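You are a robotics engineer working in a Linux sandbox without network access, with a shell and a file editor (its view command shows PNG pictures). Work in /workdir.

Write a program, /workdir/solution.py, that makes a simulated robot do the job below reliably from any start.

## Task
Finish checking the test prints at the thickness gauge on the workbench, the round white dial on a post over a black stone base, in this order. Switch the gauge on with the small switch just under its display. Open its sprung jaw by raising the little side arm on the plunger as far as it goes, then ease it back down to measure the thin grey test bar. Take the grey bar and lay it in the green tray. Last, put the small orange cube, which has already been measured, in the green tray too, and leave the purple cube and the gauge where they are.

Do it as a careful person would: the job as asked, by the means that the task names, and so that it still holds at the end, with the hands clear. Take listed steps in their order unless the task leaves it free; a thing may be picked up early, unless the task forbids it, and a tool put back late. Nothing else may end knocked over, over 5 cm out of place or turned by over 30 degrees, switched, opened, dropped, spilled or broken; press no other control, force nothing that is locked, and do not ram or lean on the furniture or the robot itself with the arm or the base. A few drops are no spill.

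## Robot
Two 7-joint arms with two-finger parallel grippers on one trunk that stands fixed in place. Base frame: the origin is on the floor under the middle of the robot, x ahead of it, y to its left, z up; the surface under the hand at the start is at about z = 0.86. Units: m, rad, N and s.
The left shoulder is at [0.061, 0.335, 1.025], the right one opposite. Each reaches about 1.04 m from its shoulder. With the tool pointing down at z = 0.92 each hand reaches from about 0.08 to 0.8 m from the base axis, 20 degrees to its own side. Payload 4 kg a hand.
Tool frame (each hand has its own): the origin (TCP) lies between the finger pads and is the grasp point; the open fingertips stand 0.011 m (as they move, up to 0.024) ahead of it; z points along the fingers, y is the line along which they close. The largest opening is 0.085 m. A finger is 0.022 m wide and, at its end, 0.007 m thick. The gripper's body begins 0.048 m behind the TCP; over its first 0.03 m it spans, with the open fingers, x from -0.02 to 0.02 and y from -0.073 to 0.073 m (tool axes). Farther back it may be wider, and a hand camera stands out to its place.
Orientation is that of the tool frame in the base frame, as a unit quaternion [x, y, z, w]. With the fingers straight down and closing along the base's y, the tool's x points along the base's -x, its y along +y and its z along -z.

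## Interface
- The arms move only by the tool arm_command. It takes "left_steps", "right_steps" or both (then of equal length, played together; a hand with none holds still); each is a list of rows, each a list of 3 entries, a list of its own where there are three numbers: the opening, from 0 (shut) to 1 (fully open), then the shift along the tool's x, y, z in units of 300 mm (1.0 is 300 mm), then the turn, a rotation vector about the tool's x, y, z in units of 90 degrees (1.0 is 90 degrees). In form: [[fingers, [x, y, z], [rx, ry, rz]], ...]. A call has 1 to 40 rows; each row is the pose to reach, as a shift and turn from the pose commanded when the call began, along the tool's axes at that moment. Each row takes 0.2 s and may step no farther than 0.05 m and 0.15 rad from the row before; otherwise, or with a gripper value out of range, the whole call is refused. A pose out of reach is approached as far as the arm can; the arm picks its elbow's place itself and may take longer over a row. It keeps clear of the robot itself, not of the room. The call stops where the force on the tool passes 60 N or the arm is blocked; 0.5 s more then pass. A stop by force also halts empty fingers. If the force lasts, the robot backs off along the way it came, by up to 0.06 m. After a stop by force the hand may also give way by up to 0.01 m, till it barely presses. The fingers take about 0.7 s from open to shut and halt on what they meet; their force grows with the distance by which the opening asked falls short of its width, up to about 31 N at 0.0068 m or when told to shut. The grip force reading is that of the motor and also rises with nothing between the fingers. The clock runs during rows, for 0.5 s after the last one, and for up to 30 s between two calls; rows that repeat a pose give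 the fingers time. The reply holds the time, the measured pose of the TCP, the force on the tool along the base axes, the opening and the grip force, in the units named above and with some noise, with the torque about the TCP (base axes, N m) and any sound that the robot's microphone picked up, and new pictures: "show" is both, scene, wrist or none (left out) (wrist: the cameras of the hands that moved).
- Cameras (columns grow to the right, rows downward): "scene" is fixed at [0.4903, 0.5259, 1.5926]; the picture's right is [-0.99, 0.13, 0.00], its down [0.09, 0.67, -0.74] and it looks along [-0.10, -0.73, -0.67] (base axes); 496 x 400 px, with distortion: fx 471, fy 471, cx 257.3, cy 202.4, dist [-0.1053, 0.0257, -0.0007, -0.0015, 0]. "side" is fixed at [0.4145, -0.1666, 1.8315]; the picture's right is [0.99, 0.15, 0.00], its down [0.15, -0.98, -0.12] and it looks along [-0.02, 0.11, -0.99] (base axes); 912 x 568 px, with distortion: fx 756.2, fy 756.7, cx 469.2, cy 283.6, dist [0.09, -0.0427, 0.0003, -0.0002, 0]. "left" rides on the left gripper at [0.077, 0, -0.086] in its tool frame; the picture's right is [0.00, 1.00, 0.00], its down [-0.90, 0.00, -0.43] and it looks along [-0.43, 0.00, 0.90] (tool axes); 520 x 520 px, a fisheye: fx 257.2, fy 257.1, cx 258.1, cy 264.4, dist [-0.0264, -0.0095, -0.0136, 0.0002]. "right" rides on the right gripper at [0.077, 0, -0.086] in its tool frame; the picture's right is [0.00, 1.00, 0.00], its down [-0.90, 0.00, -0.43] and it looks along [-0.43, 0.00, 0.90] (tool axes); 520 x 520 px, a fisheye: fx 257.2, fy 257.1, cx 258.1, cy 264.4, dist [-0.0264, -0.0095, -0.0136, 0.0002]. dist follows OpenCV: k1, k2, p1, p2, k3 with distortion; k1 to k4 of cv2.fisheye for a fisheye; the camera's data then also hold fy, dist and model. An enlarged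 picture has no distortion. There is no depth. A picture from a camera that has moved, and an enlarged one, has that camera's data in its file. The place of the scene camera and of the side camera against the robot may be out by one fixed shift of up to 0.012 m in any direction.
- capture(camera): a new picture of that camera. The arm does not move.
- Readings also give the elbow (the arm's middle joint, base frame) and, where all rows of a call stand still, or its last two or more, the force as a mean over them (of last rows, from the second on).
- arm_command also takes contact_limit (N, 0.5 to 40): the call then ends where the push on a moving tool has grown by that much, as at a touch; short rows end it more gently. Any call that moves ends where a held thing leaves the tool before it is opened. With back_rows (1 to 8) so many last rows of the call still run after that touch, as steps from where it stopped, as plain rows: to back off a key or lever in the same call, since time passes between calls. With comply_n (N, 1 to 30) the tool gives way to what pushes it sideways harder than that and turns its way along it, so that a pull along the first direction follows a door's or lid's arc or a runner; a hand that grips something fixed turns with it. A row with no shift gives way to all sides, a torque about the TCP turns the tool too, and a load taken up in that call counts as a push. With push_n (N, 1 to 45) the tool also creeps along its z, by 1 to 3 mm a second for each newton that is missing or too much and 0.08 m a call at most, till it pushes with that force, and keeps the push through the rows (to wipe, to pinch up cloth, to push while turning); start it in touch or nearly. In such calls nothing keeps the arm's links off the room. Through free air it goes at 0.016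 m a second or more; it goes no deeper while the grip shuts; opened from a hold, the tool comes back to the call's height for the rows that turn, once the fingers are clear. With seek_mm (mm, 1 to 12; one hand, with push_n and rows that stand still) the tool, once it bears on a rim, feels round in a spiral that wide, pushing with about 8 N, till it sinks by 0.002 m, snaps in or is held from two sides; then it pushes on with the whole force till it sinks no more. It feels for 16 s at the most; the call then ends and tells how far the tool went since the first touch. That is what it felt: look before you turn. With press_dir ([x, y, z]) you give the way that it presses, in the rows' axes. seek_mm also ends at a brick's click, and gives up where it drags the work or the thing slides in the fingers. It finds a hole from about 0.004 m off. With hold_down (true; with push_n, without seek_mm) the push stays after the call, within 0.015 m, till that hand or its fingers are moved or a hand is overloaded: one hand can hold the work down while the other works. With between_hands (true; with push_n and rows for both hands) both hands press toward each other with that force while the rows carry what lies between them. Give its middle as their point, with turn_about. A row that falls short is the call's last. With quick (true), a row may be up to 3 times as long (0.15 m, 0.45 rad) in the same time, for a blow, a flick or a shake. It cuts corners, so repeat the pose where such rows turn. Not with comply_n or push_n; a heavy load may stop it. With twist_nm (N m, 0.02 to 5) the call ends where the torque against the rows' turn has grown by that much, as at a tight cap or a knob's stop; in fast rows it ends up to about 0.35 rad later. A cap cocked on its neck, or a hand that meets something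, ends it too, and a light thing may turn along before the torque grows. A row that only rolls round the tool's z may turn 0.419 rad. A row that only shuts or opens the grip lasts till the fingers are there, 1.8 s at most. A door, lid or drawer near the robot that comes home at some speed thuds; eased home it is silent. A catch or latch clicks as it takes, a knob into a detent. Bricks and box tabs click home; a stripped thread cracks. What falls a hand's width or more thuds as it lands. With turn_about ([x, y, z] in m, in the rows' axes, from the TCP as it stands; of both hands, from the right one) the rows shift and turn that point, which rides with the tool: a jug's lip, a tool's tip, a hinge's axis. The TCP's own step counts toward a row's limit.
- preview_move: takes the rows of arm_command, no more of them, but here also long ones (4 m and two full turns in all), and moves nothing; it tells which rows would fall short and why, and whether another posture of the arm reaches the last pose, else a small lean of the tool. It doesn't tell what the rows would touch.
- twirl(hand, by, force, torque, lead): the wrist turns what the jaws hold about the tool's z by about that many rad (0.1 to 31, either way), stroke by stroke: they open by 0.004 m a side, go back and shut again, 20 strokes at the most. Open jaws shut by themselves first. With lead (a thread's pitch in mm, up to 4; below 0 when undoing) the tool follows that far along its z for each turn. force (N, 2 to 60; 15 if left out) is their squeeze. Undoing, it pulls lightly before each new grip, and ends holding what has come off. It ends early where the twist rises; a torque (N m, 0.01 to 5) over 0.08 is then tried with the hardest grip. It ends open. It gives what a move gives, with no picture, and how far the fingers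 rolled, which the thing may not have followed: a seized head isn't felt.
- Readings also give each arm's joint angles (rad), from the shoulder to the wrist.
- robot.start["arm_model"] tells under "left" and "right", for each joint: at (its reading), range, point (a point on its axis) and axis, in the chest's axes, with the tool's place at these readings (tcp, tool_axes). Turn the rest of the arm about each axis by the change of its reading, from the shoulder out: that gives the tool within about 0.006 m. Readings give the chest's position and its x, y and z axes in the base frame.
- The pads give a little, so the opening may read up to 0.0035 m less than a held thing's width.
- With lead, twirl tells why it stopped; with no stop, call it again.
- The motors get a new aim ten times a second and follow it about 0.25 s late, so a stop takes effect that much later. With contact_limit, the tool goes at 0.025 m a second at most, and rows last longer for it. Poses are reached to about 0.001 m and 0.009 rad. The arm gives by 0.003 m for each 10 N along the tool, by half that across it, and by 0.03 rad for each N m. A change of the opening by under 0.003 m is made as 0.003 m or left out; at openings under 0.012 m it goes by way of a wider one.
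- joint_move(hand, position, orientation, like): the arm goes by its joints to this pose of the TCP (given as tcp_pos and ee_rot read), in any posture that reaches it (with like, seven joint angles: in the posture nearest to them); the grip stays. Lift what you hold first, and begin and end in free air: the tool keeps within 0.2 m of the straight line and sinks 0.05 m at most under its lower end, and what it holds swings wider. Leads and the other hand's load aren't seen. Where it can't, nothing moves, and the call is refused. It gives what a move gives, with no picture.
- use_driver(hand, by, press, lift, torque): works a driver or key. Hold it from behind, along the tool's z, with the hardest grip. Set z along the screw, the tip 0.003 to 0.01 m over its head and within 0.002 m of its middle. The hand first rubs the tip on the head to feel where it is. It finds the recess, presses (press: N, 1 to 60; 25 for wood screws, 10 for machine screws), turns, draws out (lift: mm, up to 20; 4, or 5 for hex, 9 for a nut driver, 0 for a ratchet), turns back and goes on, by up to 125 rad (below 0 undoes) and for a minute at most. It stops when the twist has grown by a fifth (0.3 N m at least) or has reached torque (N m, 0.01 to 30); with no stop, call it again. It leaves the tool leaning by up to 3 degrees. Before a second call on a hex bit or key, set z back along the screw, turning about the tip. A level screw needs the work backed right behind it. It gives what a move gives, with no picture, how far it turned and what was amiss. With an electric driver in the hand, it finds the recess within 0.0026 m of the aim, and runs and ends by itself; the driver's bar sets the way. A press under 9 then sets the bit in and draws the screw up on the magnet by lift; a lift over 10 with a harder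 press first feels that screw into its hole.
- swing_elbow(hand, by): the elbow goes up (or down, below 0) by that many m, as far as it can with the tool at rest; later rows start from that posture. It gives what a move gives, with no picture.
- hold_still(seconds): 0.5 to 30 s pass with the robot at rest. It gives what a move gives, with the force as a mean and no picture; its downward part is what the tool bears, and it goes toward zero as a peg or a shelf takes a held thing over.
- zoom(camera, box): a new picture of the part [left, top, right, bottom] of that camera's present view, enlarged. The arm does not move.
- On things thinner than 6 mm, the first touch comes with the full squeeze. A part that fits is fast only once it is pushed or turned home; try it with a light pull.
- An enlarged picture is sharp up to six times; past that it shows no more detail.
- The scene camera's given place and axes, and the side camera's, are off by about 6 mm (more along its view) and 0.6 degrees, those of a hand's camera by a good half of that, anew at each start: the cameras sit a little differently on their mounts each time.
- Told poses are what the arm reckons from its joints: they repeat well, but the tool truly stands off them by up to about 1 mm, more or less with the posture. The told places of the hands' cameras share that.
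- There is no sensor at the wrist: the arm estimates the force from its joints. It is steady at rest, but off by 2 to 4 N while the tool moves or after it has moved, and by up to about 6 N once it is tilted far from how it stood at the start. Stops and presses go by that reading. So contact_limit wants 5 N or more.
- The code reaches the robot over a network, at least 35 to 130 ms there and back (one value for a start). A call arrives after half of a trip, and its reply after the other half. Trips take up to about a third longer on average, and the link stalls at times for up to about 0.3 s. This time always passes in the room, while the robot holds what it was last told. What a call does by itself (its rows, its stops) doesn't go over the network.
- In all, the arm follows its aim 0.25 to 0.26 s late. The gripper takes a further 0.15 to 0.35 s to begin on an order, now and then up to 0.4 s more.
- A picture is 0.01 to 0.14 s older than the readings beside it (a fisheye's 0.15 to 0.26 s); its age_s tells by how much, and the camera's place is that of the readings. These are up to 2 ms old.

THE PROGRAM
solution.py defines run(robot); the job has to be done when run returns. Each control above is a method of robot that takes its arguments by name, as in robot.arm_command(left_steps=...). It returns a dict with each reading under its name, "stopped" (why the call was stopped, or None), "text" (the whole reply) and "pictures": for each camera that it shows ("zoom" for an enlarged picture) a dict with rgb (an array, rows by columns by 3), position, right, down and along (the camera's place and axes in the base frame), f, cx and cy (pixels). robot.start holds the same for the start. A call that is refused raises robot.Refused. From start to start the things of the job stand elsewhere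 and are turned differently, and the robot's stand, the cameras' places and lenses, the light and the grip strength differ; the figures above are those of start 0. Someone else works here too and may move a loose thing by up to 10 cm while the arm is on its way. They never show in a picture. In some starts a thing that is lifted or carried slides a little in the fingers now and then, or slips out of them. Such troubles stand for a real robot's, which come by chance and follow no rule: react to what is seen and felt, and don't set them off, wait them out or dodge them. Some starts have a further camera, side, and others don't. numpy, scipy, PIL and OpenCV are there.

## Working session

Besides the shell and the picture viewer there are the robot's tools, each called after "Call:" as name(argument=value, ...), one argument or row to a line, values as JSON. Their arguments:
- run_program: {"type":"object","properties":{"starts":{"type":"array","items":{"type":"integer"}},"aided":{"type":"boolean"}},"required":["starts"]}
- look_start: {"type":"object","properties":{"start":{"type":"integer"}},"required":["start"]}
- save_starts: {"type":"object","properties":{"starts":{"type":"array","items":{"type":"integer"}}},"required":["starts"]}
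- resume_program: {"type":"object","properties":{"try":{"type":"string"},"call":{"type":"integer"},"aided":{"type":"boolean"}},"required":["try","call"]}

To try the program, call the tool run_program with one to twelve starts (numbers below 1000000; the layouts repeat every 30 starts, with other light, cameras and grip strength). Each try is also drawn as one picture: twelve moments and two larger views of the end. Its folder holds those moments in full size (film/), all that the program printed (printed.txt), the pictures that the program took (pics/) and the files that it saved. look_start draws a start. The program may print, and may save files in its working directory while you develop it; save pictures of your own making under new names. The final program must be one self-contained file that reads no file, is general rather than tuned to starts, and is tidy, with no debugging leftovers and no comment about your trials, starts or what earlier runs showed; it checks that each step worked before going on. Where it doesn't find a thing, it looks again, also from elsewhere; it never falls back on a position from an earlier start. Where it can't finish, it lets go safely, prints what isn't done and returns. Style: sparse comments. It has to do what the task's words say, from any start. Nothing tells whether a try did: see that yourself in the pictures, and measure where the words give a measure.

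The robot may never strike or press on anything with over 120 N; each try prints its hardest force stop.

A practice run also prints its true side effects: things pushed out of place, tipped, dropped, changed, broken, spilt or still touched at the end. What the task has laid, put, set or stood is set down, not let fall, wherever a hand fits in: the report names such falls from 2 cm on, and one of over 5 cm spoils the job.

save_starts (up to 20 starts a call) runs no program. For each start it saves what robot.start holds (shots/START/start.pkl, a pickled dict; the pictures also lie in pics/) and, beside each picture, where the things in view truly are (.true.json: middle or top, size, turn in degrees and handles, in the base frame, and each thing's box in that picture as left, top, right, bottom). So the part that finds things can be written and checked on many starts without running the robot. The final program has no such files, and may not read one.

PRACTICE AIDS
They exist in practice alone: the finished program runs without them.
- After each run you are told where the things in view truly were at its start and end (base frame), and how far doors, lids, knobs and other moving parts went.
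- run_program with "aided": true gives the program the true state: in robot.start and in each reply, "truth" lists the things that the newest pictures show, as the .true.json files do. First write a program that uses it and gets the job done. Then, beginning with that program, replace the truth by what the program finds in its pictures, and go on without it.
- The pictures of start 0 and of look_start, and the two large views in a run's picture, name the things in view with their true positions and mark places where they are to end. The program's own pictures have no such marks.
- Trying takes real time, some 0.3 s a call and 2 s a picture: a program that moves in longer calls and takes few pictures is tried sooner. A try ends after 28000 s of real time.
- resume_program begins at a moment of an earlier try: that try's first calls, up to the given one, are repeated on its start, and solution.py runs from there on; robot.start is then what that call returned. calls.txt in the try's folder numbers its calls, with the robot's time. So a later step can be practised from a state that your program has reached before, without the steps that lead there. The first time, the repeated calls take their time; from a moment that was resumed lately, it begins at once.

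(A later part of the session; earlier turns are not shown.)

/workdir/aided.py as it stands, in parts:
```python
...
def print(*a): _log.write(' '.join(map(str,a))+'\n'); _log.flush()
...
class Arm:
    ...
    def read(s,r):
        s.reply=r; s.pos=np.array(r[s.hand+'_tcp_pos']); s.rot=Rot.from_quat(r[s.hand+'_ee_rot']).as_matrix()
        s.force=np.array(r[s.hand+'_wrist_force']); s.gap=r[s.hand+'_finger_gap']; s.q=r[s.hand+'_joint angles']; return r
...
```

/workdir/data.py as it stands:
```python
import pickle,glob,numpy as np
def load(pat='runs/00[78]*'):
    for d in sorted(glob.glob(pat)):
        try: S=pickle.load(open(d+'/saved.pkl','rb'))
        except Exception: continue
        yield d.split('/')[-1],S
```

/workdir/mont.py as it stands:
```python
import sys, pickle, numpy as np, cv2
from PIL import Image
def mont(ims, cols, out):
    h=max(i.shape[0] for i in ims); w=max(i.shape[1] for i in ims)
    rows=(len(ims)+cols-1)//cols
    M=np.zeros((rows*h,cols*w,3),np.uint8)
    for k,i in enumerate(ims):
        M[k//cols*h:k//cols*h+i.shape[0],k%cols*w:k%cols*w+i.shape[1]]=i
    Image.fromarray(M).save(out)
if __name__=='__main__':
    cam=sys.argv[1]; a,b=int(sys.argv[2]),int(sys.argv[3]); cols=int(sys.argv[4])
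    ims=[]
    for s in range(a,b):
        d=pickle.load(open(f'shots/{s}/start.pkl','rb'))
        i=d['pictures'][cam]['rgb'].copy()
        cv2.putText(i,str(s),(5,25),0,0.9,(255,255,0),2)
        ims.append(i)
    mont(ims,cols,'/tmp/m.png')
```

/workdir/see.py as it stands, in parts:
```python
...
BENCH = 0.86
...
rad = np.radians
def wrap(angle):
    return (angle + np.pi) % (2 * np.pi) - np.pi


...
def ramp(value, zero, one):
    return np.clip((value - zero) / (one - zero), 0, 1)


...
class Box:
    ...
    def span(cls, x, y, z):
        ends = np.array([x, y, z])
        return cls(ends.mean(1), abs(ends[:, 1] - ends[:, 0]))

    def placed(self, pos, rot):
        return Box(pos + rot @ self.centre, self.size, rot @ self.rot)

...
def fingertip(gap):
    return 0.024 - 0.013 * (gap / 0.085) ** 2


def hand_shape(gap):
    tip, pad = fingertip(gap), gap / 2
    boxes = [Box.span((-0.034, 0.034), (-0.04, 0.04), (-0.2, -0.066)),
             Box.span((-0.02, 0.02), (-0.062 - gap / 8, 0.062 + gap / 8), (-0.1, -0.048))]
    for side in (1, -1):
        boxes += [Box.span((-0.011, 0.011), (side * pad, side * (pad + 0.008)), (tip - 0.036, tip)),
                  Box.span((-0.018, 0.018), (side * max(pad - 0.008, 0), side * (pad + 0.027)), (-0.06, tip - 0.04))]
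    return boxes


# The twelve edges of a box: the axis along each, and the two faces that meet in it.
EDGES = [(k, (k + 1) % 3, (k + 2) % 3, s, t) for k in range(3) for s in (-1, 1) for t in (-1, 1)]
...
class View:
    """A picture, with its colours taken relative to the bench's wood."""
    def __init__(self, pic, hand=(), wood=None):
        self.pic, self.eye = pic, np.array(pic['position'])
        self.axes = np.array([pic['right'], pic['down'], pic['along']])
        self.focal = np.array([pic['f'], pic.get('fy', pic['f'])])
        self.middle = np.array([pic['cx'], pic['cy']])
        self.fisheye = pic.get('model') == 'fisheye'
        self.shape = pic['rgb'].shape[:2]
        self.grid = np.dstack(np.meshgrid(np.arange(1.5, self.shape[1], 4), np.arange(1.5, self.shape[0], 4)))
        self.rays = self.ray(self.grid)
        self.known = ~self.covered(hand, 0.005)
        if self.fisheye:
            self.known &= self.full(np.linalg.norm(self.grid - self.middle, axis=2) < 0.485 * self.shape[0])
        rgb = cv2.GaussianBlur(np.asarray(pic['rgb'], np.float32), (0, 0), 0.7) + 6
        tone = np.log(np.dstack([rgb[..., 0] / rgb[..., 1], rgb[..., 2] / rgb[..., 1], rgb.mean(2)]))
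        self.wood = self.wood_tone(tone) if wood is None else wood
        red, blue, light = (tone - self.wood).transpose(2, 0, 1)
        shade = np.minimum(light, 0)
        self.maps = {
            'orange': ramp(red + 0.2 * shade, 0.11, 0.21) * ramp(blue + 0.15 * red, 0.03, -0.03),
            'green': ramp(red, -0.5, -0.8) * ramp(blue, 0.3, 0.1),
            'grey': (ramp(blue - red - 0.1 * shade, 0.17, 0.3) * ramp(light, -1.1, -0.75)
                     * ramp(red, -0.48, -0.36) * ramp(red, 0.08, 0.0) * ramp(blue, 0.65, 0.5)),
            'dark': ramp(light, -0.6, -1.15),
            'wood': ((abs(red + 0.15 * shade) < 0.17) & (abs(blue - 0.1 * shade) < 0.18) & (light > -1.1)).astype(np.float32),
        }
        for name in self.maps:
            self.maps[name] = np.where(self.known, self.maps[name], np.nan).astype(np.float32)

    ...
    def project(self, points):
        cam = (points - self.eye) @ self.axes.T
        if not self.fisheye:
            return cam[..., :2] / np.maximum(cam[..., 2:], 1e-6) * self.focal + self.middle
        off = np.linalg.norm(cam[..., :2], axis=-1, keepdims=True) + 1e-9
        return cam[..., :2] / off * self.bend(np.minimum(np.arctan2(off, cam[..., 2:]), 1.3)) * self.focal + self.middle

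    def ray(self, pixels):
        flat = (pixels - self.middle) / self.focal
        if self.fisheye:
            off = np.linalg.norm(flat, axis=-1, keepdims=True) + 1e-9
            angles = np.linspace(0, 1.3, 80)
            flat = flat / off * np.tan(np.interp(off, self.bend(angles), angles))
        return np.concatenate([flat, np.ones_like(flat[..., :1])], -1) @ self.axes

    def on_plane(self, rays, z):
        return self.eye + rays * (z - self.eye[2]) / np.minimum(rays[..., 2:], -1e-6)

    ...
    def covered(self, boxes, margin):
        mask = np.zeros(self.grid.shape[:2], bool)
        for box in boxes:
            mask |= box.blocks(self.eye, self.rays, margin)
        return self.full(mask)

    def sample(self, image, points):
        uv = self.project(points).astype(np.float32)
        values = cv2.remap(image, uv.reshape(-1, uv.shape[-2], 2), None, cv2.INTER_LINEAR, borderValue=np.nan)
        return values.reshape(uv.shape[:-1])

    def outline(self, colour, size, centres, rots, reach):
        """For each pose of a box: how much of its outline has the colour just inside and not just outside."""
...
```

View /tmp/m.png

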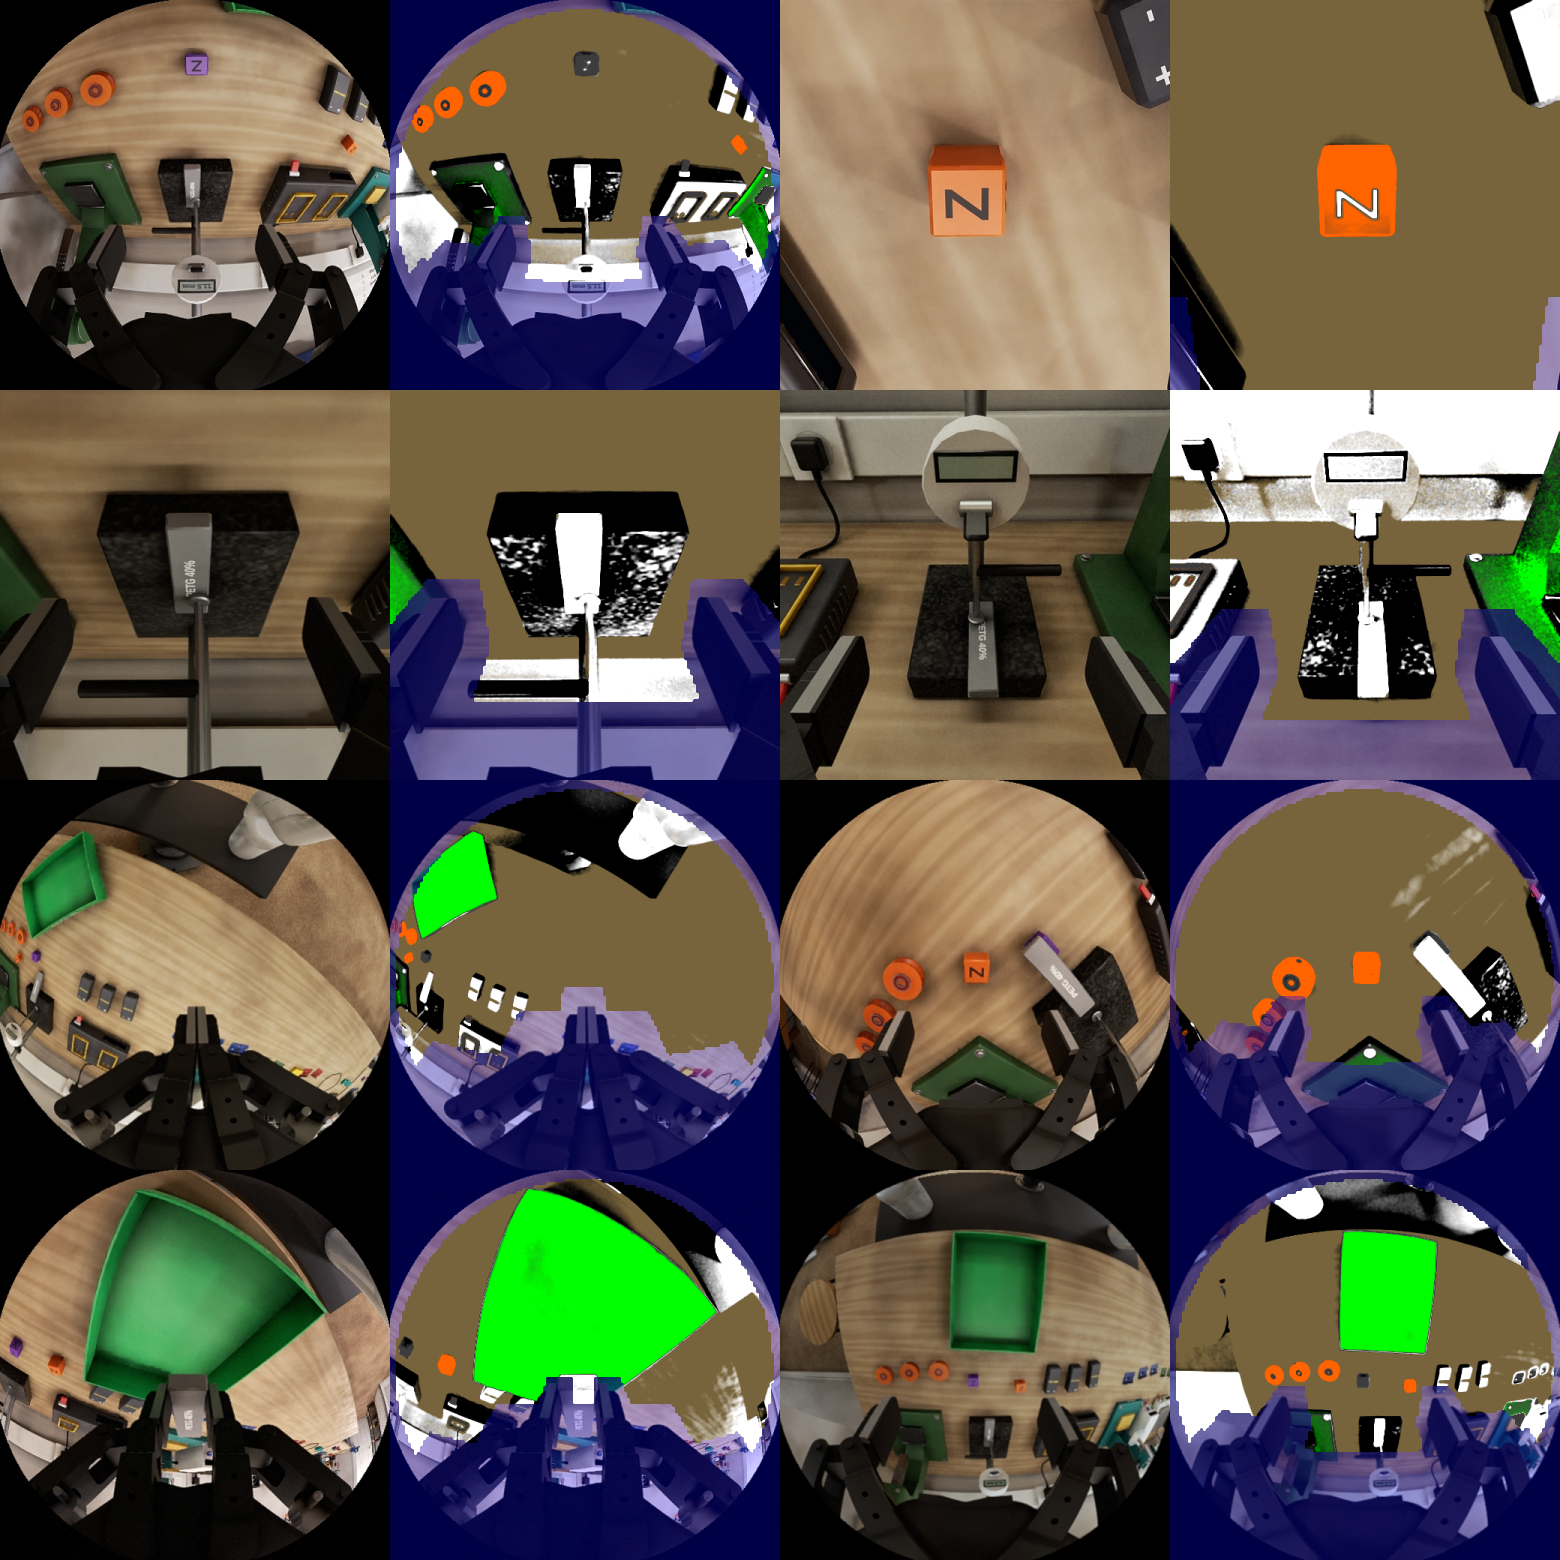

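```bash
cd /workdir && python - <<'E'
s=open('see.py').read()
a=s.index('def hand_shape'); b=s.index('# The twelve edges')
s=s[:a]+'''def hand_shape(gap):
    tip, pad = fingertip(gap), gap / 2
    boxes = [Box.span((-0.034, 0.034), (-0.04, 0.04), (-0.2, -0.063))]
    for side in (1, -1):
        boxes += [Box.span((-0.011, 0.011), (side * pad, side * (pad + 0.008)), (tip - 0.036, tip)),
                  Box.span((-0.018, 0.018), (side * max(pad - 0.008, 0), side * (pad + 0.027)), (-0.06, tip - 0.04)),
                  Box.span((-0.02, 0.02), (side * 0.025, side * (0.062 + gap / 8)), (-0.1, -0.048))]
    return boxes


'''+s[b:]
s=s.replace("self.covered(hand, 0.005)","self.covered(hand, 0.003)")
s=s.replace("ramp(blue - red - 0.1 * shade, 0.17, 0.3) * ramp(light, -1.1, -0.75)","ramp(blue - red - 0.15 * shade, 0.21, 0.33) * ramp(light, -0.95, -0.6)")
s+='''

class Kind:
    def __init__(self, name, colour, *parts):
        self.name, self.colour, self.parts, self.size = name, colour, parts, parts[0].size


TRAY = Kind('green tray', 'green', Box([0, 0, 0], [0.24, 0.18, 0.05]))
BAR = Kind('grey bar', 'grey', Box([0, 0, 0], [0.1, 0.024, 0.012]))
CUBE = Kind('orange cube', 'orange', Box([0, 0, 0], [0.025] * 3))
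# The gauge's frame has its origin on the bench under the plunger; its dial faces -x.
STONE = Box.span((-0.055, 0.105), (-0.06, 0.06), (0, 0.035))
DISPLAY = Box.span((-0.0165, -0.015), (-0.024, 0.024), (0.185, 0.205))
GAUGE = Kind('thickness gauge', 'dark', STONE, DISPLAY)
RANDOM = np.random.default_rng(0)


def match(views, kind, poses, reach):
    """For each pose (x, y, z, yaw, pitch, roll): the share of the outline that fits, and the share that is in sight."""
    rots = Rot.from_euler('ZYX', poses[:, 3:]).as_matrix()
    return np.mean([view.outline(kind.colour, part.size, poses[:, :3] + rots @ part.centre, rots, reach)
                    for view in views for part in kind.parts], axis=0)


def fit(views, kind, pose, spread, finest, tries=600):
    """Search round a pose, ever more narrowly, for the one whose outline fits the views best."""
    pose, spread = np.array(pose, float), np.array(spread, float)
    poses = pose + spread * RANDOM.uniform(-1, 1, (tries, 6))
    for reach in np.geomspace(max(min(kind.size[1] / 3, spread[0]), finest), finest, 14):
        score = match(views, kind, poses, reach)[0]
        best = poses[np.argsort(-score)[:16]]
        spread = spread * 0.72
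        poses = np.repeat(best, 10, 0)
        poses = np.vstack([best, poses + spread * RANDOM.normal(0, 1, poses.shape) * RANDOM.uniform(0.05, 0.5, (len(poses), 1))])
    fits, seen = match(views, kind, best[:1], max(finest, 0.002))[:, 0]
    return best[0], fits / max(seen, 0.4)
'''
open('see.py','w').write(s)
E
cat > t1.py <<'E'
from tv import *
import time
def tru(v,k):
    t=v.K[k]; return np.r_[t['centre'],rad(t['yaw']),0,0]
def err(p,t,sym): 
    d=p-t; d[3]=wrap(d[3]*sym)/sym; return np.r_[np.round(d[:3]*1000,1),np.round(np.degrees(d[3:]),1)]
np.set_printoptions(suppress=True,linewidth=200)
R=np.random.default_rng(1)
for name,S in load():
    g=views(S); v=g('frontz'); c=v.K['thickness gauge lifter']['centre']; t=np.array([c[0],c[1]+0.021,0.86,0,0,0])
    t0=time.time()
    st=Kind('s','dark',STONE); ds=Kind('d','dark',DISPLAY)
    p1,q1=fit([v],st,t+[0.008,-0.006,0,0.05,0,0],[0.02,0.02,0,0.2,0,0],0.002)
    p2,q2=fit([v],st,p1,[0.008,0.008,0.008,0.03,0,0],0.0015)
    p3,q3=fit([v],GAUGE,p2,[0.006,0.006,0.006,0.03,0,0],0.001)
    p4,q4=fit([v],ds,p2,[0.008,0.006,0.008,0,0,0],0.0008)
    print(name[-7:],err(p1,t,1)[:4],round(q1,2),err(p2,t,1)[:4],round(q2,2),err(p3,t,1)[:4],round(q3,2),err(p4,t,1)[:3],round(q4,2),round(time.time()-t0,2))
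E
python t1.py
```

```text
_start1 [0.  6.5 0.  0. ] 0.67 [ 2.   6.7 -2.1  0.5] 0.74 [-1.6  5.9  3.   0.3] 0.52 [-5.3  5.9  4.1] 0.58 0.18
start22 [-4.2  1.7  0.   0.1] 0.53 [-0.6  2.  -4.   0.4] 0.75 [-4.4  1.9  1.8 -1.1] 0.52 [-4.5  2.2  4.3] 0.61 0.16
start15 [-5.4  4.6  0.   0.4] 0.71 [-5.   4.7 -0.5  0.7] 0.71 [-8.7  5.   6.  -0.9] 0.41 [-8.2  5.5  5.8] 0.5 0.16
start17 [-0.4  0.6  0.  -1.5] 0.47 [ 4.3  0.6 -5.8  0.5] 0.7 [0.4 2.1 0.7 1.1] 0.35 [-2.7  2.1  1.6] 0.39 0.16
_start2 [-1.3  2.7  0.   0. ] 0.55 [ 0.7  3.1 -2.4  0.7] 0.63 [-3.2  3.9  4.1  1. ] 0.39 [-4.4  3.8  4.4] 0.48 0.16
start24 [ 0.1 -3.4  0.   0.5] 0.67 [ 1.2 -3.5 -1.   0.5] 0.67 [-3.  -2.8  3.8  0.2] 0.49 [-5.4 -2.9  4.5] 0.57 0.16
start25 [-4.  -0.9  0.  -0.2] 0.65 [-2.1 -0.8 -2.4 -0.1] 0.74 [-5.7 -1.4  2.7 -1.4] 0.52 [-9.  -0.9  3.7] 0.57 0.16
start28 [-2.   4.4  0.  -0.7] 0.41 [-5.3  3.6  5.5  0.2] 0.68 [-9.9  2.6 11.  -1.4] 0.46 [-11.    3.   11.7] 0.59 0.16
_start3 [1.4 4.  0.  0.7] 0.27 [  8.4   6.3 -11.2   0.6] 0.7 [ 3.9  5.3 -4.8  0.7] 0.44 [ 3.   5.4 -4.6] 0.54 0.15
_start5 [-1.5  5.7  0.   1. ] 0.18 [  6.1   4.7 -13.2   1.3] 0.58 [ 3.1  6.2 -7.4  1. ] 0.42 [-1.6  5.9 -5.8] 0.56 0.17
_start7 [ 3.1 -3.3  0.  -1.1] 0.44 [ 8.1 -1.8 -6.7  0.6] 0.7 [ 3.4 -0.7 -0.4 -0.6] 0.44 [ 3.2 -0.3 -0.7] 0.45 0.15
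_start9 [ 1.5 -0.8  0.  -0.3] 0.52 [ 5.  -0.1 -3.8  0.1] 0.7 [ 1.5 -1.3  1.4 -1.2] 0.5 [ 0.5 -0.9  1.6] 0.51 0.16
```

```bash
cd /workdir && cat > t2.py <<'E'
from tv import *
from mont import mont
def draw(im,v,box,col,sc):
    for k,i,j,s,t in EDGES:
        m=(s*np.eye(3)[i]+t*np.eye(3)[j])*box.size/2; w=np.eye(3)[k]*box.size/2
        P=box.centre+(m+w*np.linspace(-1,1,8)[:,None])@box.rot.T
        cv2.polylines(im,[np.round(((v.project(P)+0.5)*sc-0.5)*8).astype(np.int32)],False,col,1,cv2.LINE_AA,3)
if __name__=='__main__':
  ims=[]
  for name,S in load('runs/*start[12]'):
    g=views(S)
    for tag in('frontz','cube1'):
        v=g(tag); sc=2 if tag=='frontz' else 2.6
        im=cv2.resize((255*(v.pic['rgb']/255.)**0.7).astype(np.uint8),None,fx=sc,fy=sc,interpolation=cv2.INTER_CUBIC)
        for b in hand_shape(v.g)[1::3]: draw(im,v,b.placed(v.p,v.R),(0,255,255),sc)
        ims.append(im[600:1040] if tag=='frontz' else im[700:1140,156:1196])
  mont(ims,1,'/tmp/m.png')
E
python t2.py
```

```text
(no output)
```

View /tmp/m.png

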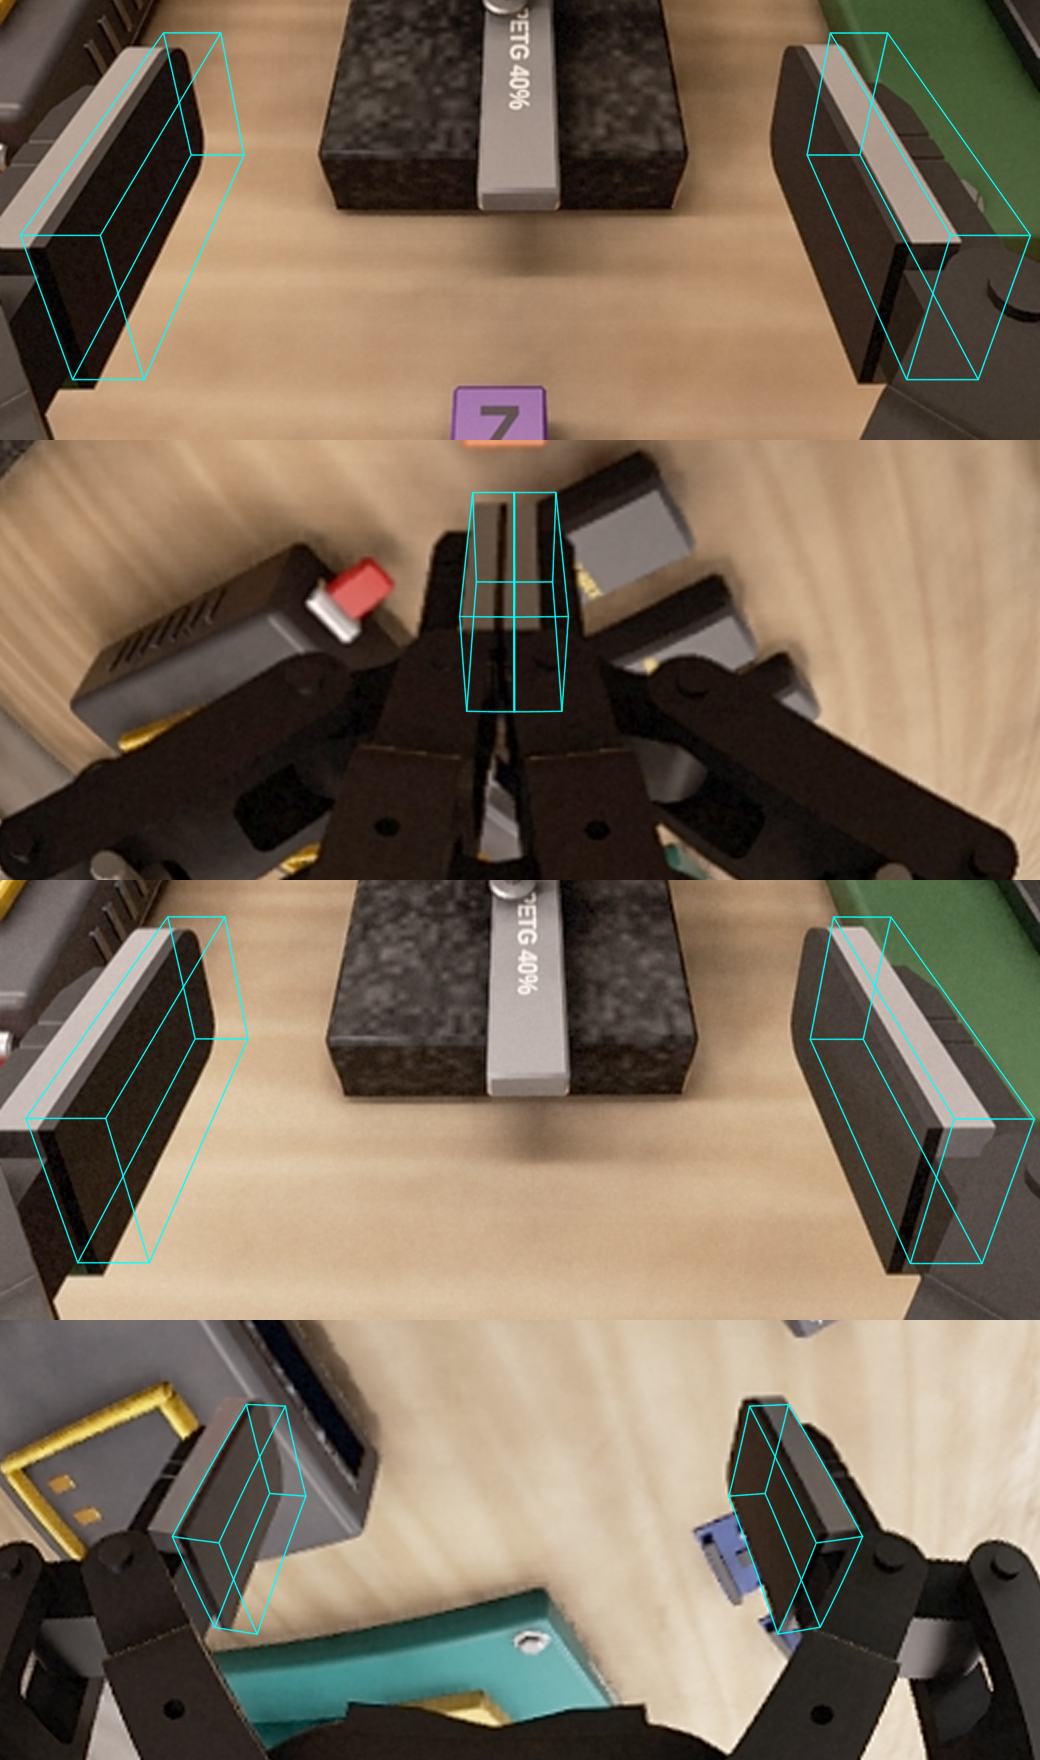

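```bash
cd /workdir && python - <<'E'
s=open('see.py').read()
s=s.replace("""        for name in self.maps:
""","""        self.maps['plain'] = np.maximum(self.maps['grey'], ramp(light, -0.4, -0.9))
        for name in self.maps:
""")
s=s.replace("RANDOM =","""PADS = Kind('finger pads', 'plain', *[Box.span((-0.011, 0.011), (0.0426 * s, 0.0496 * s), (-0.0265, 0.011)) for s in (1, -1)])
RANDOM =""")
open('see.py','w').write(s)
E
cat > t1.py <<'E'
from tv import *
import time
def tru(v,k):
    t=v.K[k]; return np.r_[t['centre'],rad(t['yaw']),0,0]
def err(p,t,sym): 
    d=p-t; d[3]=wrap(d[3]*sym)/sym; return np.r_[np.round(d[:3]*1000,1),np.round(np.degrees(d[3:]),1)]
np.set_printoptions(suppress=True,linewidth=200)
def calib(v):
    u=View(v.pic,[],v.wood); nom=np.r_[v.p,Rot.from_matrix(v.R).as_euler('ZYX')]
    p,q=fit([u],PADS,nom,[0.014,0.014,0.014,0,0,0],0.0008,2000)
    return nom[:3]-p[:3],q
if __name__=='__main__':
  E=[]
  for name,S in load():
    g=views(S); v=g('frontz'); c=v.K['thickness gauge lifter']['centre']; t=np.array([c[0],c[1]+0.021,0.86,0,0,0])
    d,q=calib(v); d2,q2=calib(g('afterz')); d3,q3=calib(g('front')); v.eye=v.eye+d
    print(name[-7:],np.round(d@v.R*1000,1),round(q,2),np.round(d2@v.R*1000,1),np.round(d3@v.R*1000,1),end=' | ')
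    st=Kind('s','dark',STONE); ds=Kind('d','dark',DISPLAY)
    p1,q1=fit([v],st,t+[0.008,-0.006,0,0.05,0,0],[0.02,0.02,0,0.2,0,0],0.002)
    p2,q2=fit([v],st,p1,[0.008,0.008,0.008,0.03,0,0],0.0015)
    p4,q4=fit([v],ds,p2,[0.008,0.006,0.008,0,0,0],0.0008)
    print(err(p1,t,1)[:4],round(q1,2),err(p2,t,1)[:4],round(q2,2),err(p4,t,1)[:3],round(q4,2))
    E.append(np.r_[err(p1,t,1)[:4],err(p2,t,1)[:4],err(p4,t,1)[:3],d@v.R*1000])
  print(np.round(np.mean(E,0),1),np.round(np.std(E,0),1))
E
python t1.py
```

```text
_start1 [ 0.3  5.7 -0.9] 0.53 [ 0.2  5.9 -0.9] [-0.3  5.8 -0.8] | [-0.3  0.9  0.   0.3] 0.7 [ 1.4  1.1 -1.7  0.7] 0.74 [-3.7  0.3  4.4] 0.63
start22 [1.  1.1 1. ] 0.49 [0.7 1.3 0.2] [0.6 1.1 0.4] | [-2.3  0.9  0.   0.3] 0.6 [ 0.7  1.  -3.4  0.4] 0.75 [-4.   1.1  5.3] 0.62
start15 [-2.7  4.7  6. ] 0.58 [-3.7  4.6  6.3] [-3.6  4.9  6. ] | [-3.8 -0.9  0.  -0.5] 0.52 [-0.   0.1 -4.5  0.5] 0.72 [-4.   0.8  1.8] 0.52
start17 [ 1.   1.  -3.2] 0.49 [ 0.6  0.6 -2.5] [ 0.4  1.2 -1.9] | [-1.7 -1.1  0.   0.4] 0.53 [ 1.1 -0.6 -3.8  1.2] 0.67 [-2.1  1.1  2.1] 0.36
_start2 [-1.2  3.8  0.8] 0.55 [-1.6  4.   1.1] [-1.7  4.2  0.9] | [-1.4 -1.   0.  -1. ] 0.5 [ 1.3 -0.7 -3.7  0.7] 0.64 [-4.6 -0.1  2.9] 0.5
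start24 [ 0.8 -4.1  1.5] 0.59 [ 1.  -3.4  1.7] [-0.  -3.6  1.9] | [2.1 0.6 0.  0.4] 0.67 [ 2.8  0.6 -0.6  0.6] 0.67 [-4.3  1.3  5.1] 0.58
start25 [ 0.7 -0.2  2. ] 0.53 [ 0.7 -0.3  2.2] [0.1 0.1 2.2] | [-1.6 -0.8  0.  -0.1] 0.67 [ 0.3 -0.7 -2.3 -0.3] 0.75 [-5.2 -0.8  3.5] 0.59
start28 [-6.6  3.   7.7] 0.65 [-6.1  3.   8.2] [-7.   3.2  7.5] | [-2.2  0.3  0.   0.3] 0.57 [ 0.3  0.5 -2.9  0.2] 0.68 [-5.8  0.   3.1] 0.54
_start3 [ 5.6  5.5 -7.4] 0.47 [ 5.3  5.4 -7.3] [ 4.9  5.6 -7.8] | [-1.2  0.4  0.  -0.8] 0.56 [ 2.7  0.7 -3.9  0.5] 0.71 [-3.2 -0.1  2.8] 0.54
_start5 [ 9.2  4.1 -4.8] 0.51 [ 8.4  4.  -5.3] [ 7.6  4.2 -4.7] | [1.9 0.1 0.  0.9] 0.47 [ 4.   0.3 -3.3  1.1] 0.61 [-0.4  1.8  3.7] 0.57
_start7 [ 0.7 -1.7 -7.7] 0.47 [ 0.7 -1.1 -8.1] [ 0.2 -1.3 -7.7] | [-2.8  0.2  0.   1.3] 0.52 [ 0.9 -0.  -4.2  0.7] 0.7 [-2.9  1.3  1.6] 0.44
_start9 [-0.   0.3 -3.9] 0.5 [ 0.3  0.8 -4.8] [-0.6  0.6 -3.9] | [-1.  -0.5  0.  -0.3] 0.59 [ 1.4 -0.6 -3.  -0.1] 0.7 [-3.6 -1.2  2.8] 0.53
[-1.2 -0.1  0.   0.1  1.4  0.1 -3.1  0.5 -3.6  0.5  3.3  0.7  1.9 -0.8] [1.7 0.7 0.  0.6 1.1 0.6 1.1 0.4 1.4 0.9 1.2 3.7 2.9 4.6]
```

```bash
cd /workdir && cat > t3.py <<'E'
from t1 import *
from mont import mont
acc={};n=0
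for name,S in load():
    g=views(S); v=g('frontz'); c=v.K['thickness gauge lifter']['centre']; o=np.array([c[0],c[1]+0.021,0.86])
    d,q=calib(v); dt=d@v.R
    for tag in ('frontz','dispz'):
        v=g(tag); v.eye=np.array(v.pic['position'])+v.R@dt
        for X in (-0.015,-0.018):
            yy,zz=np.meshgrid(np.linspace(0.04,-0.04,401),np.linspace(0.23,0.15,401))
            P=o+np.dstack([np.full_like(yy,X),yy,zz])
            im=v.sample(v.pic['rgb'].mean(2).astype(np.float32),P)
            acc.setdefault((tag,X),[]).append(im/np.nanmedian(im))
ims=[]
for k,a in acc.items():
    m=np.nanmean(a,0); row=np.nanmean(m[150:200],0); col=np.nanmean(np.c_[m[:,100:110],m[:,290:300]],1)
    cr=lambda p,a0,s:[round(a0-s*i,4) for i in np.nonzero(np.diff(p<0.6))[0]]
    print(k,'y',cr(row,0.04,0.0002),'z',cr(col,0.23,0.0002))
    ims.append(np.dstack([np.clip(m*150,0,255).astype(np.uint8)]*3))
mont(ims,4,'/tmp/m.png')
E
python t3.py
```

```text
('frontz', -0.015) y [np.float64(0.0254), np.float64(0.0224), np.float64(-0.021), np.float64(-0.0246)] z [np.float64(0.2072), np.float64(0.204), np.float64(0.1912), np.float64(0.1884)]
('frontz', -0.018) y [np.float64(0.025), np.float64(0.022), np.float64(-0.0206), np.float64(-0.0242)] z [np.float64(0.2082), np.float64(0.205), np.float64(0.1924), np.float64(0.1896)]
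('dispz', -0.015) y [np.float64(0.0252), np.float64(0.0224), np.float64(0.0178), np.float64(0.0156), np.float64(0.013), np.float64(0.0102), np.float64(0.0062), np.float64(0.0014), np.float64(-0.0018), np.float64(-0.0184), np.float64(-0.0212), np.float64(-0.0248)] z [np.float64(0.2072), np.float64(0.2038), np.float64(0.1912), np.float64(0.1884)]
('dispz', -0.018) y [np.float64(0.0246), np.float64(0.022), np.float64(0.0176), np.float64(0.015), np.float64(0.013), np.float64(0.0094), np.float64(0.0066), np.float64(0.0008), np.float64(-0.0014), np.float64(-0.0186), np.float64(-0.0206), np.float64(-0.0244)] z [np.float64(0.2078), np.float64(0.2046), np.float64(0.1922), np.float64(0.1896)]
```

View /tmp/m.png

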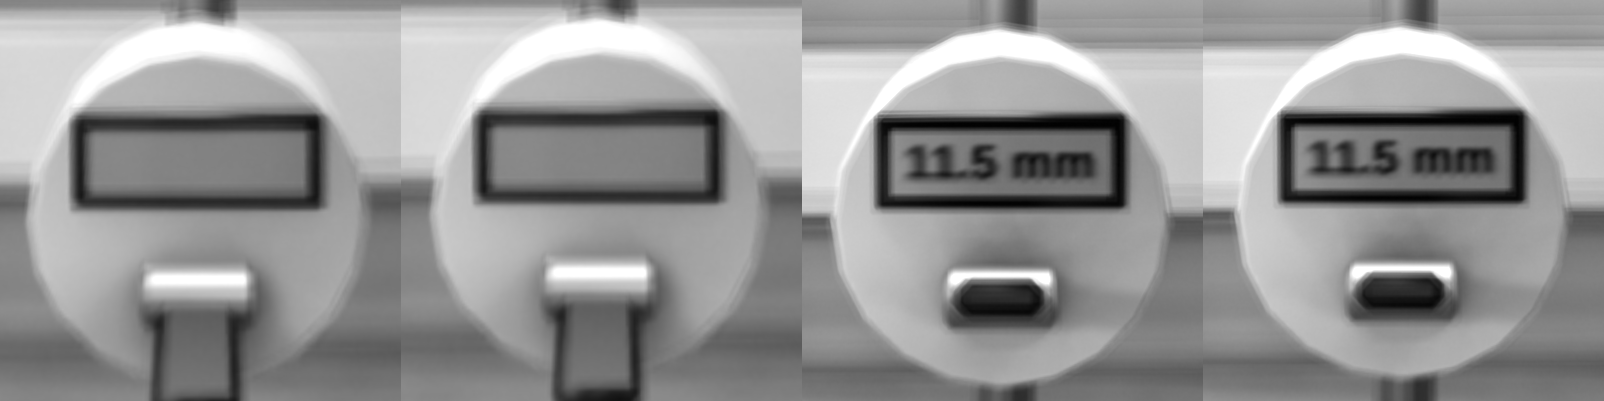

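```bash
cd /workdir && python - <<'E'
s=open('see.py').read()
s=s.replace("STONE = Box.span((-0.055, 0.105), (-0.06, 0.06), (0, 0.035))","STONE = Box.span((-0.055, 0.104), (-0.059, 0.059), (0, 0.035))")
s=s.replace("DISPLAY = Box.span((-0.0165, -0.015), (-0.024, 0.024), (0.185, 0.205))","DISPLAY = Box.span((-0.0165, -0.015), (-0.0245, 0.0245), (0.189, 0.2068))")
s=s.replace("""    rots = Rot.from_euler('ZYX', poses[:, 3:]).as_matrix()
""","""    if len(poses) > 4000:
        return np.hstack([match(views, kind, some, reach) for some in np.array_split(poses, 2)])
    rots = Rot.from_euler('ZYX', poses[:, 3:]).as_matrix()
""")
s+='''

def on_bench(points):
    return (abs(points[..., 0] - 0.52) < 0.38) & (abs(points[..., 1]) < 0.55)


def search(views, kind, heights, turn=np.pi / 2, near=None, within=0.2):
    """Try the kind's outline wherever its colour shows; the best distinct poses, best first, with their quality."""
    points = []
    for view in views:
        rows, cols = np.nonzero(view.maps[kind.colour] > 0.6)
        if len(rows):
            pick = RANDOM.integers(len(rows), size=60000)
            points.append(view.on_plane(view.ray(np.c_[cols[pick], rows[pick]]), BENCH + RANDOM.uniform(*heights, (len(pick), 1))))
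    points = np.vstack(points + [np.empty((0, 3))])
    keep = on_bench(points) if near is None else np.linalg.norm((points - near)[:, :2], axis=1) < within
    points = RANDOM.permutation(points[keep])[:12000]
    if not len(points):
        return []
    poses = np.c_[points, RANDOM.uniform(-turn, turn, len(points)), np.zeros((len(points), 2))]
    poses[:, :3] -= kind.parts[0].centre
    reach = min(kind.size[1] / 4, 0.015)
    poses = poses[np.argsort(-match(views, kind, poses, reach)[0])]
    loose = float(heights[1] > heights[0])
    spread = [reach * 2, reach * 2, 0.012 * loose, 0.3, 0.4 * loose, 0.3 * loose]
    found = []
    while len(poses) and len(found) < 5:
        found.append(fit(views, kind, poses[0], spread, 0.003, 300))
        poses = poses[np.linalg.norm(poses[:, :2] - poses[0, :2], axis=1) > kind.size[0] * 0.3 + 0.02]
    return sorted(found, key=lambda f: -f[1])
'''
open('see.py','w').write(s)
E
cat > t4.py <<'E'
from t1 import *
import sys
def cal_all(S):
    g=views(S); off={}
    v=g('frontz'); d,q=calib(v); off['R']=d@v.R
    v=g('bar1'); d,q=calib(v); off['L']=d@v.R
    def get(tag,h=None):
        v=g(tag)
        if h is None: h='R' if tag in('survey','front','frontz','rdown','rpark','rpark2','after','afterz','dispz','top','prelift') else 'L' if not 'cube' in tag else ('L' if g('cube1').q0 else 'R')
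        v.eye=np.array(v.pic['position'])+v.R@off[h]; return v
    import glob
    get.tags=g.tags; get.off=off; get.g=g
    return get
if __name__=='__main__':
  for name,S in load():
    g=cal_all(S); t0=time.time()
    v=g('survey'); c=v.K['thickness gauge lifter']['centre']; t=np.array([c[0],c[1]+0.021,0.86,0,0,0])
    f=search([v],GAUGE,(0.0175,0.0175),0.4)
    print(name[-7:],'gauge',err(f[0][0],t,1)[:4],[round(x[1],2) for x in f],end=' ')
    v=g('frontz'); p,q=fit([v],GAUGE,f[0][0],[0.015,0.015,0,0.15,0,0],0.001); print(err(p,t,1)[:4],round(q,2),round(time.time()-t0,1)); t0=time.time()
    vs=[g('park'),g('rdown')]
    f=search(vs,TRAY,(0.025,0.025)); print('    tray',err(f[0][0],tru(vs[1],'done tray'),2)[:4],[round(x[1],2) for x in f],round(time.time()-t0,1),end=' '); t0=time.time()
    f=search(vs,CUBE,(0.0125,0.0125)); print('cube',err(f[0][0],tru(vs[1],'orange'),4)[:4],[round(x[1],2) for x in f],round(time.time()-t0,1)); t0=time.time()
    f=search(vs,BAR,(0.006,0.05)); print('    bar',err(f[0][0],tru(vs[1],'printed test bar'),2),[round(x[1],2) for x in f],round(time.time()-t0,1))
E
python t4.py
```

```text
_start1 gauge [ 3.5  2.2  0.  -0.1] [np.float64(0.5), np.float64(0.3), np.float64(0.22), np.float64(0.14), np.float64(0.11)] [1.7 0.7 0.  0.5] 0.7 0.9
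    tray [-4.8 -5.8  0.   0.7] [np.float64(0.55), np.float64(0.3), np.float64(0.28), np.float64(0.24), np.float64(0.17)] 0.8 cube [-4.1 -5.2  0.5  3. ] [np.float64(0.63), np.float64(0.28), np.float64(0.26), np.float64(0.25), np.float64(0.25)] 0.7
    bar [-2.7 -3.3  0.1  1.4  5.8  3.6] [np.float64(0.7), np.float64(0.41), np.float64(0.38), np.float64(0.32), np.float64(0.31)] 0.8
start22 gauge [2.2 4.  0.  0.3] [np.float64(0.56), np.float64(0.17), np.float64(0.12), np.float64(0.1), np.float64(0.1)] [-1.4  0.9  0.  -0.1] 0.87 0.8
    tray [ -3.5 -10.7   0.   -0.7] [np.float64(0.31), np.float64(0.15), np.float64(0.14), np.float64(0.14), np.float64(0.13)] 0.8 cube [-3.6 -1.7  0.5  9. ] [np.float64(0.43), np.float64(0.27), np.float64(0.23), np.float64(0.22), np.float64(0.21)] 0.8
    bar [ 25.1   1.5 -28.3  -0.2  -2.1 -10. ] [np.float64(0.78), np.float64(0.42), np.float64(0.36), np.float64(0.36), np.float64(0.23)] 0.7
start15 gauge [ 0.4  2.   0.  -0.6] [np.float64(0.29), np.float64(0.21), np.float64(0.16), np.float64(0.14), np.float64(0.12)] [-3.3  0.2  0.   0.1] 0.66 0.9
    tray [-1.8 -0.9  0.  -1. ] [np.float64(0.54), np.float64(0.36), np.float64(0.24), np.float64(0.18), np.float64(0.16)] 0.9 cube [-3.1 -2.6  0.5 -1.7] [np.float64(0.71), np.float64(0.43), np.float64(0.29), np.float64(0.26), np.float64(0.24)] 0.8
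    bar [ 36.9   7.8 -37.   -0.2  -5.7 -11. ] [np.float64(0.58), np.float64(0.57), np.float64(0.45), np.float64(0.39), np.float64(0.34)] 0.8
start17 gauge [ 1.4 -0.5  0.   0.2] [np.float64(0.28), np.float64(0.18), np.float64(0.17), np.float64(0.14), np.float64(0.08)] [-0.5  0.5  0.  -0.1] 0.56 0.9
    tray [ 0.1 -1.3  0.  -0.1] [np.float64(0.51), np.float64(0.26), np.float64(0.23), np.float64(0.21), np.float64(0.16)] 0.8 cube [-1.9  1.5  0.5  5.5] [np.float64(0.52), np.float64(0.28), np.float64(0.28), np.float64(0.25), np.float64(0.24)] 0.9
    bar [ 28.4 194.2 -33.4  80.6  -8.8 -28.2] [np.float64(0.63), np.float64(0.37), np.float64(0.35), np.float64(0.33), np.float64(0.3)] 0.8
_start2 gauge [ 0.6  0.7  0.  -0.3] [np.float64(0.43), np.float64(0.27), np.float64(0.21), np.float64(0.16), np.float64(0.09)] [-0.9 -0.4  0.   0.1] 0.68 0.9
    tray [ 1.  -3.1  0.   0.7] [np.float64(0.46), np.float64(0.38), np.float64(0.23), np.float64(0.2), np.float64(0.16)] 0.9 cube [-1.5  0.1  0.5 -1.3] [np.float64(0.69), np.float64(0.28), np.float64(0.28), np.float64(0.27), np.float64(0.21)] 0.8
    bar [-1.8  1.9  1.2  0.5  1.8 -2.4] [np.float64(0.71), np.float64(0.48), np.float64(0.39), np.float64(0.36), np.float64(0.25)] 0.8
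start24 gauge [ 4.1 -0.6  0.  -0.2] [np.float64(0.49), np.float64(0.26), np.float64(0.22), np.float64(0.17), np.float64(0.14)] [4.7 0.6 0.  0.1] 0.63 0.9
    tray [ 2.  -1.7  0.  -0.8] [np.float64(0.52), np.float64(0.26), np.float64(0.25), np.float64(0.2), np.float64(0.18)] 0.8 cube [-1.5 -1.1  0.5  5. ] [np.float64(0.66), np.float64(0.29), np.float64(0.26), np.float64(0.26), np.float64(0.23)] 0.8
    bar [ 11.1   3.6 -13.7  -0.1   0.  -10.2] [np.float64(0.65), np.float64(0.44), np.float64(0.41), np.float64(0.36), np.float64(0.27)] 0.8
start25 gauge [ 2.4 -0.6  0.  -0.5] [np.float64(0.51), np.float64(0.23), np.float64(0.19), np.float64(0.17), np.float64(0.14)] [-0.8 -0.8  0.  -0.2] 0.84 0.8
    tray [ 2.3 -0.8  0.  -0.2] [np.float64(0.42), np.float64(0.28), np.float64(0.26), np.float64(0.22), np.float64(0.14)] 0.8 cube [-3.5  0.   0.5  1.1] [np.float64(0.46), np.float64(0.3), np.float64(0.28), np.float64(0.24), np.float64(0.2)] 0.8
    bar [-168.1  129.3  -17.1    1.5    6.2   10.9] [np.float64(0.41), np.float64(0.38), np.float64(0.38), np.float64(0.33), np.float64(0.32)] 0.8
start28 gauge [-0.  -0.2  0.  -0.6] [np.float64(0.42), np.float64(0.21), np.float64(0.17), np.float64(0.16), np.float64(0.15)] [-1.2  0.   0.   0.2] 0.81 0.9
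    tray [-2.2 -1.1  0.   0.2] [np.float64(0.55), np.float64(0.37), np.float64(0.35), np.float64(0.13), np.float64(0.11)] 0.8 cube [ 4.6 -0.6  0.5 -0.6] [np.float64(0.54), np.float64(0.28), np.float64(0.26), np.float64(0.23), np.float64(0.22)] 0.8
    bar [-15.7  -2.7   9.7   0.1   3.6 -15.3] [np.float64(0.71), np.float64(0.44), np.float64(0.4), np.float64(0.38), np.float64(0.34)] 0.8
_start3 gauge [2.5 1.5 0.  0. ] [np.float64(0.45), np.float64(0.29), np.float64(0.2), np.float64(0.16), np.float64(0.11)] [0.8 0.2 0.  0.7] 0.78 0.8
    tray [ 1.  -0.1  0.  -0.4] [np.float64(0.54), np.float64(0.3), np.float64(0.26), np.float64(0.17), np.float64(0.15)] 0.8 cube [1.7 0.6 0.5 2.5] [np.float64(0.61), np.float64(0.3), np.float64(0.28), np.float64(0.26), np.float64(0.2)] 0.8
    bar [  3.    0.5  -5.8   0.8   2.7 -14.6] [np.float64(0.68), np.float64(0.41), np.float64(0.36), np.float64(0.36), np.float64(0.26)] 0.8
_start5 gauge [5.  1.4 0.  0.6] [np.float64(0.47), np.float64(0.2), np.float64(0.18), np.float64(0.18), np.float64(0.13)] [3.  1.1 0.  0.3] 0.64 0.9
    tray [-4.7 -4.3  0.   0.6] [np.float64(0.36), np.float64(0.17), np.float64(0.16), np.float64(0.16), np.float64(0.15)] 0.8 cube [-0.2  0.   0.5 -4.7] [np.float64(0.53), np.float64(0.29), np.float64(0.29), np.float64(0.26), np.float64(0.25)] 0.9
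    bar [-0.7  1.2 -8.2  1.1  2.1 -4.9] [np.float64(0.75), np.float64(0.38), np.float64(0.38), np.float64(0.36), np.float64(0.34)] 0.8
_start7 gauge [-0.3  0.   0.  -0.3] [np.float64(0.32), np.float64(0.17), np.float64(0.15), np.float64(0.09), np.float64(0.09)] [-1.6  0.9  0.   0.3] 0.64 0.8
    tray [-1.   0.5  0.   0.4] [np.float64(0.52), np.float64(0.25), np.float64(0.25), np.float64(0.24), np.float64(0.16)] 0.8 cube [ -29.2 -377.8    0.5  -34.3] [np.float64(0.36), np.float64(0.3), np.float64(0.3), np.float64(0.24), np.float64(0.24)] 0.8
    bar [  4.3   3.5  -5.8   1.1   1.5 -25.3] [np.float64(0.74), np.float64(0.45), np.float64(0.44), np.float64(0.42), np.float64(0.36)] 0.8
_start9 gauge [ 2.8 -2.4  0.  -0.8] [np.float64(0.32), np.float64(0.21), np.float64(0.13), np.float64(0.13), np.float64(0.1)] [-0.4 -0.9  0.  -0.3] 0.78 0.9
    tray [-7.5 -2.1  0.   0.4] [np.float64(0.42), np.float64(0.24), np.float64(0.24), np.float64(0.22), np.float64(0.18)] 0.9 cube [-6.9 -5.2  0.5 -7.8] [np.float64(0.63), np.float64(0.3), np.float64(0.3), np.float64(0.29), np.float64(0.26)] 0.8
    bar [-5.  -5.3 -0.8  1.   0.1 -0.2] [np.float64(0.81), np.float64(0.41), np.float64(0.41), np.float64(0.38), np.float64(0.27)] 0.8
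```

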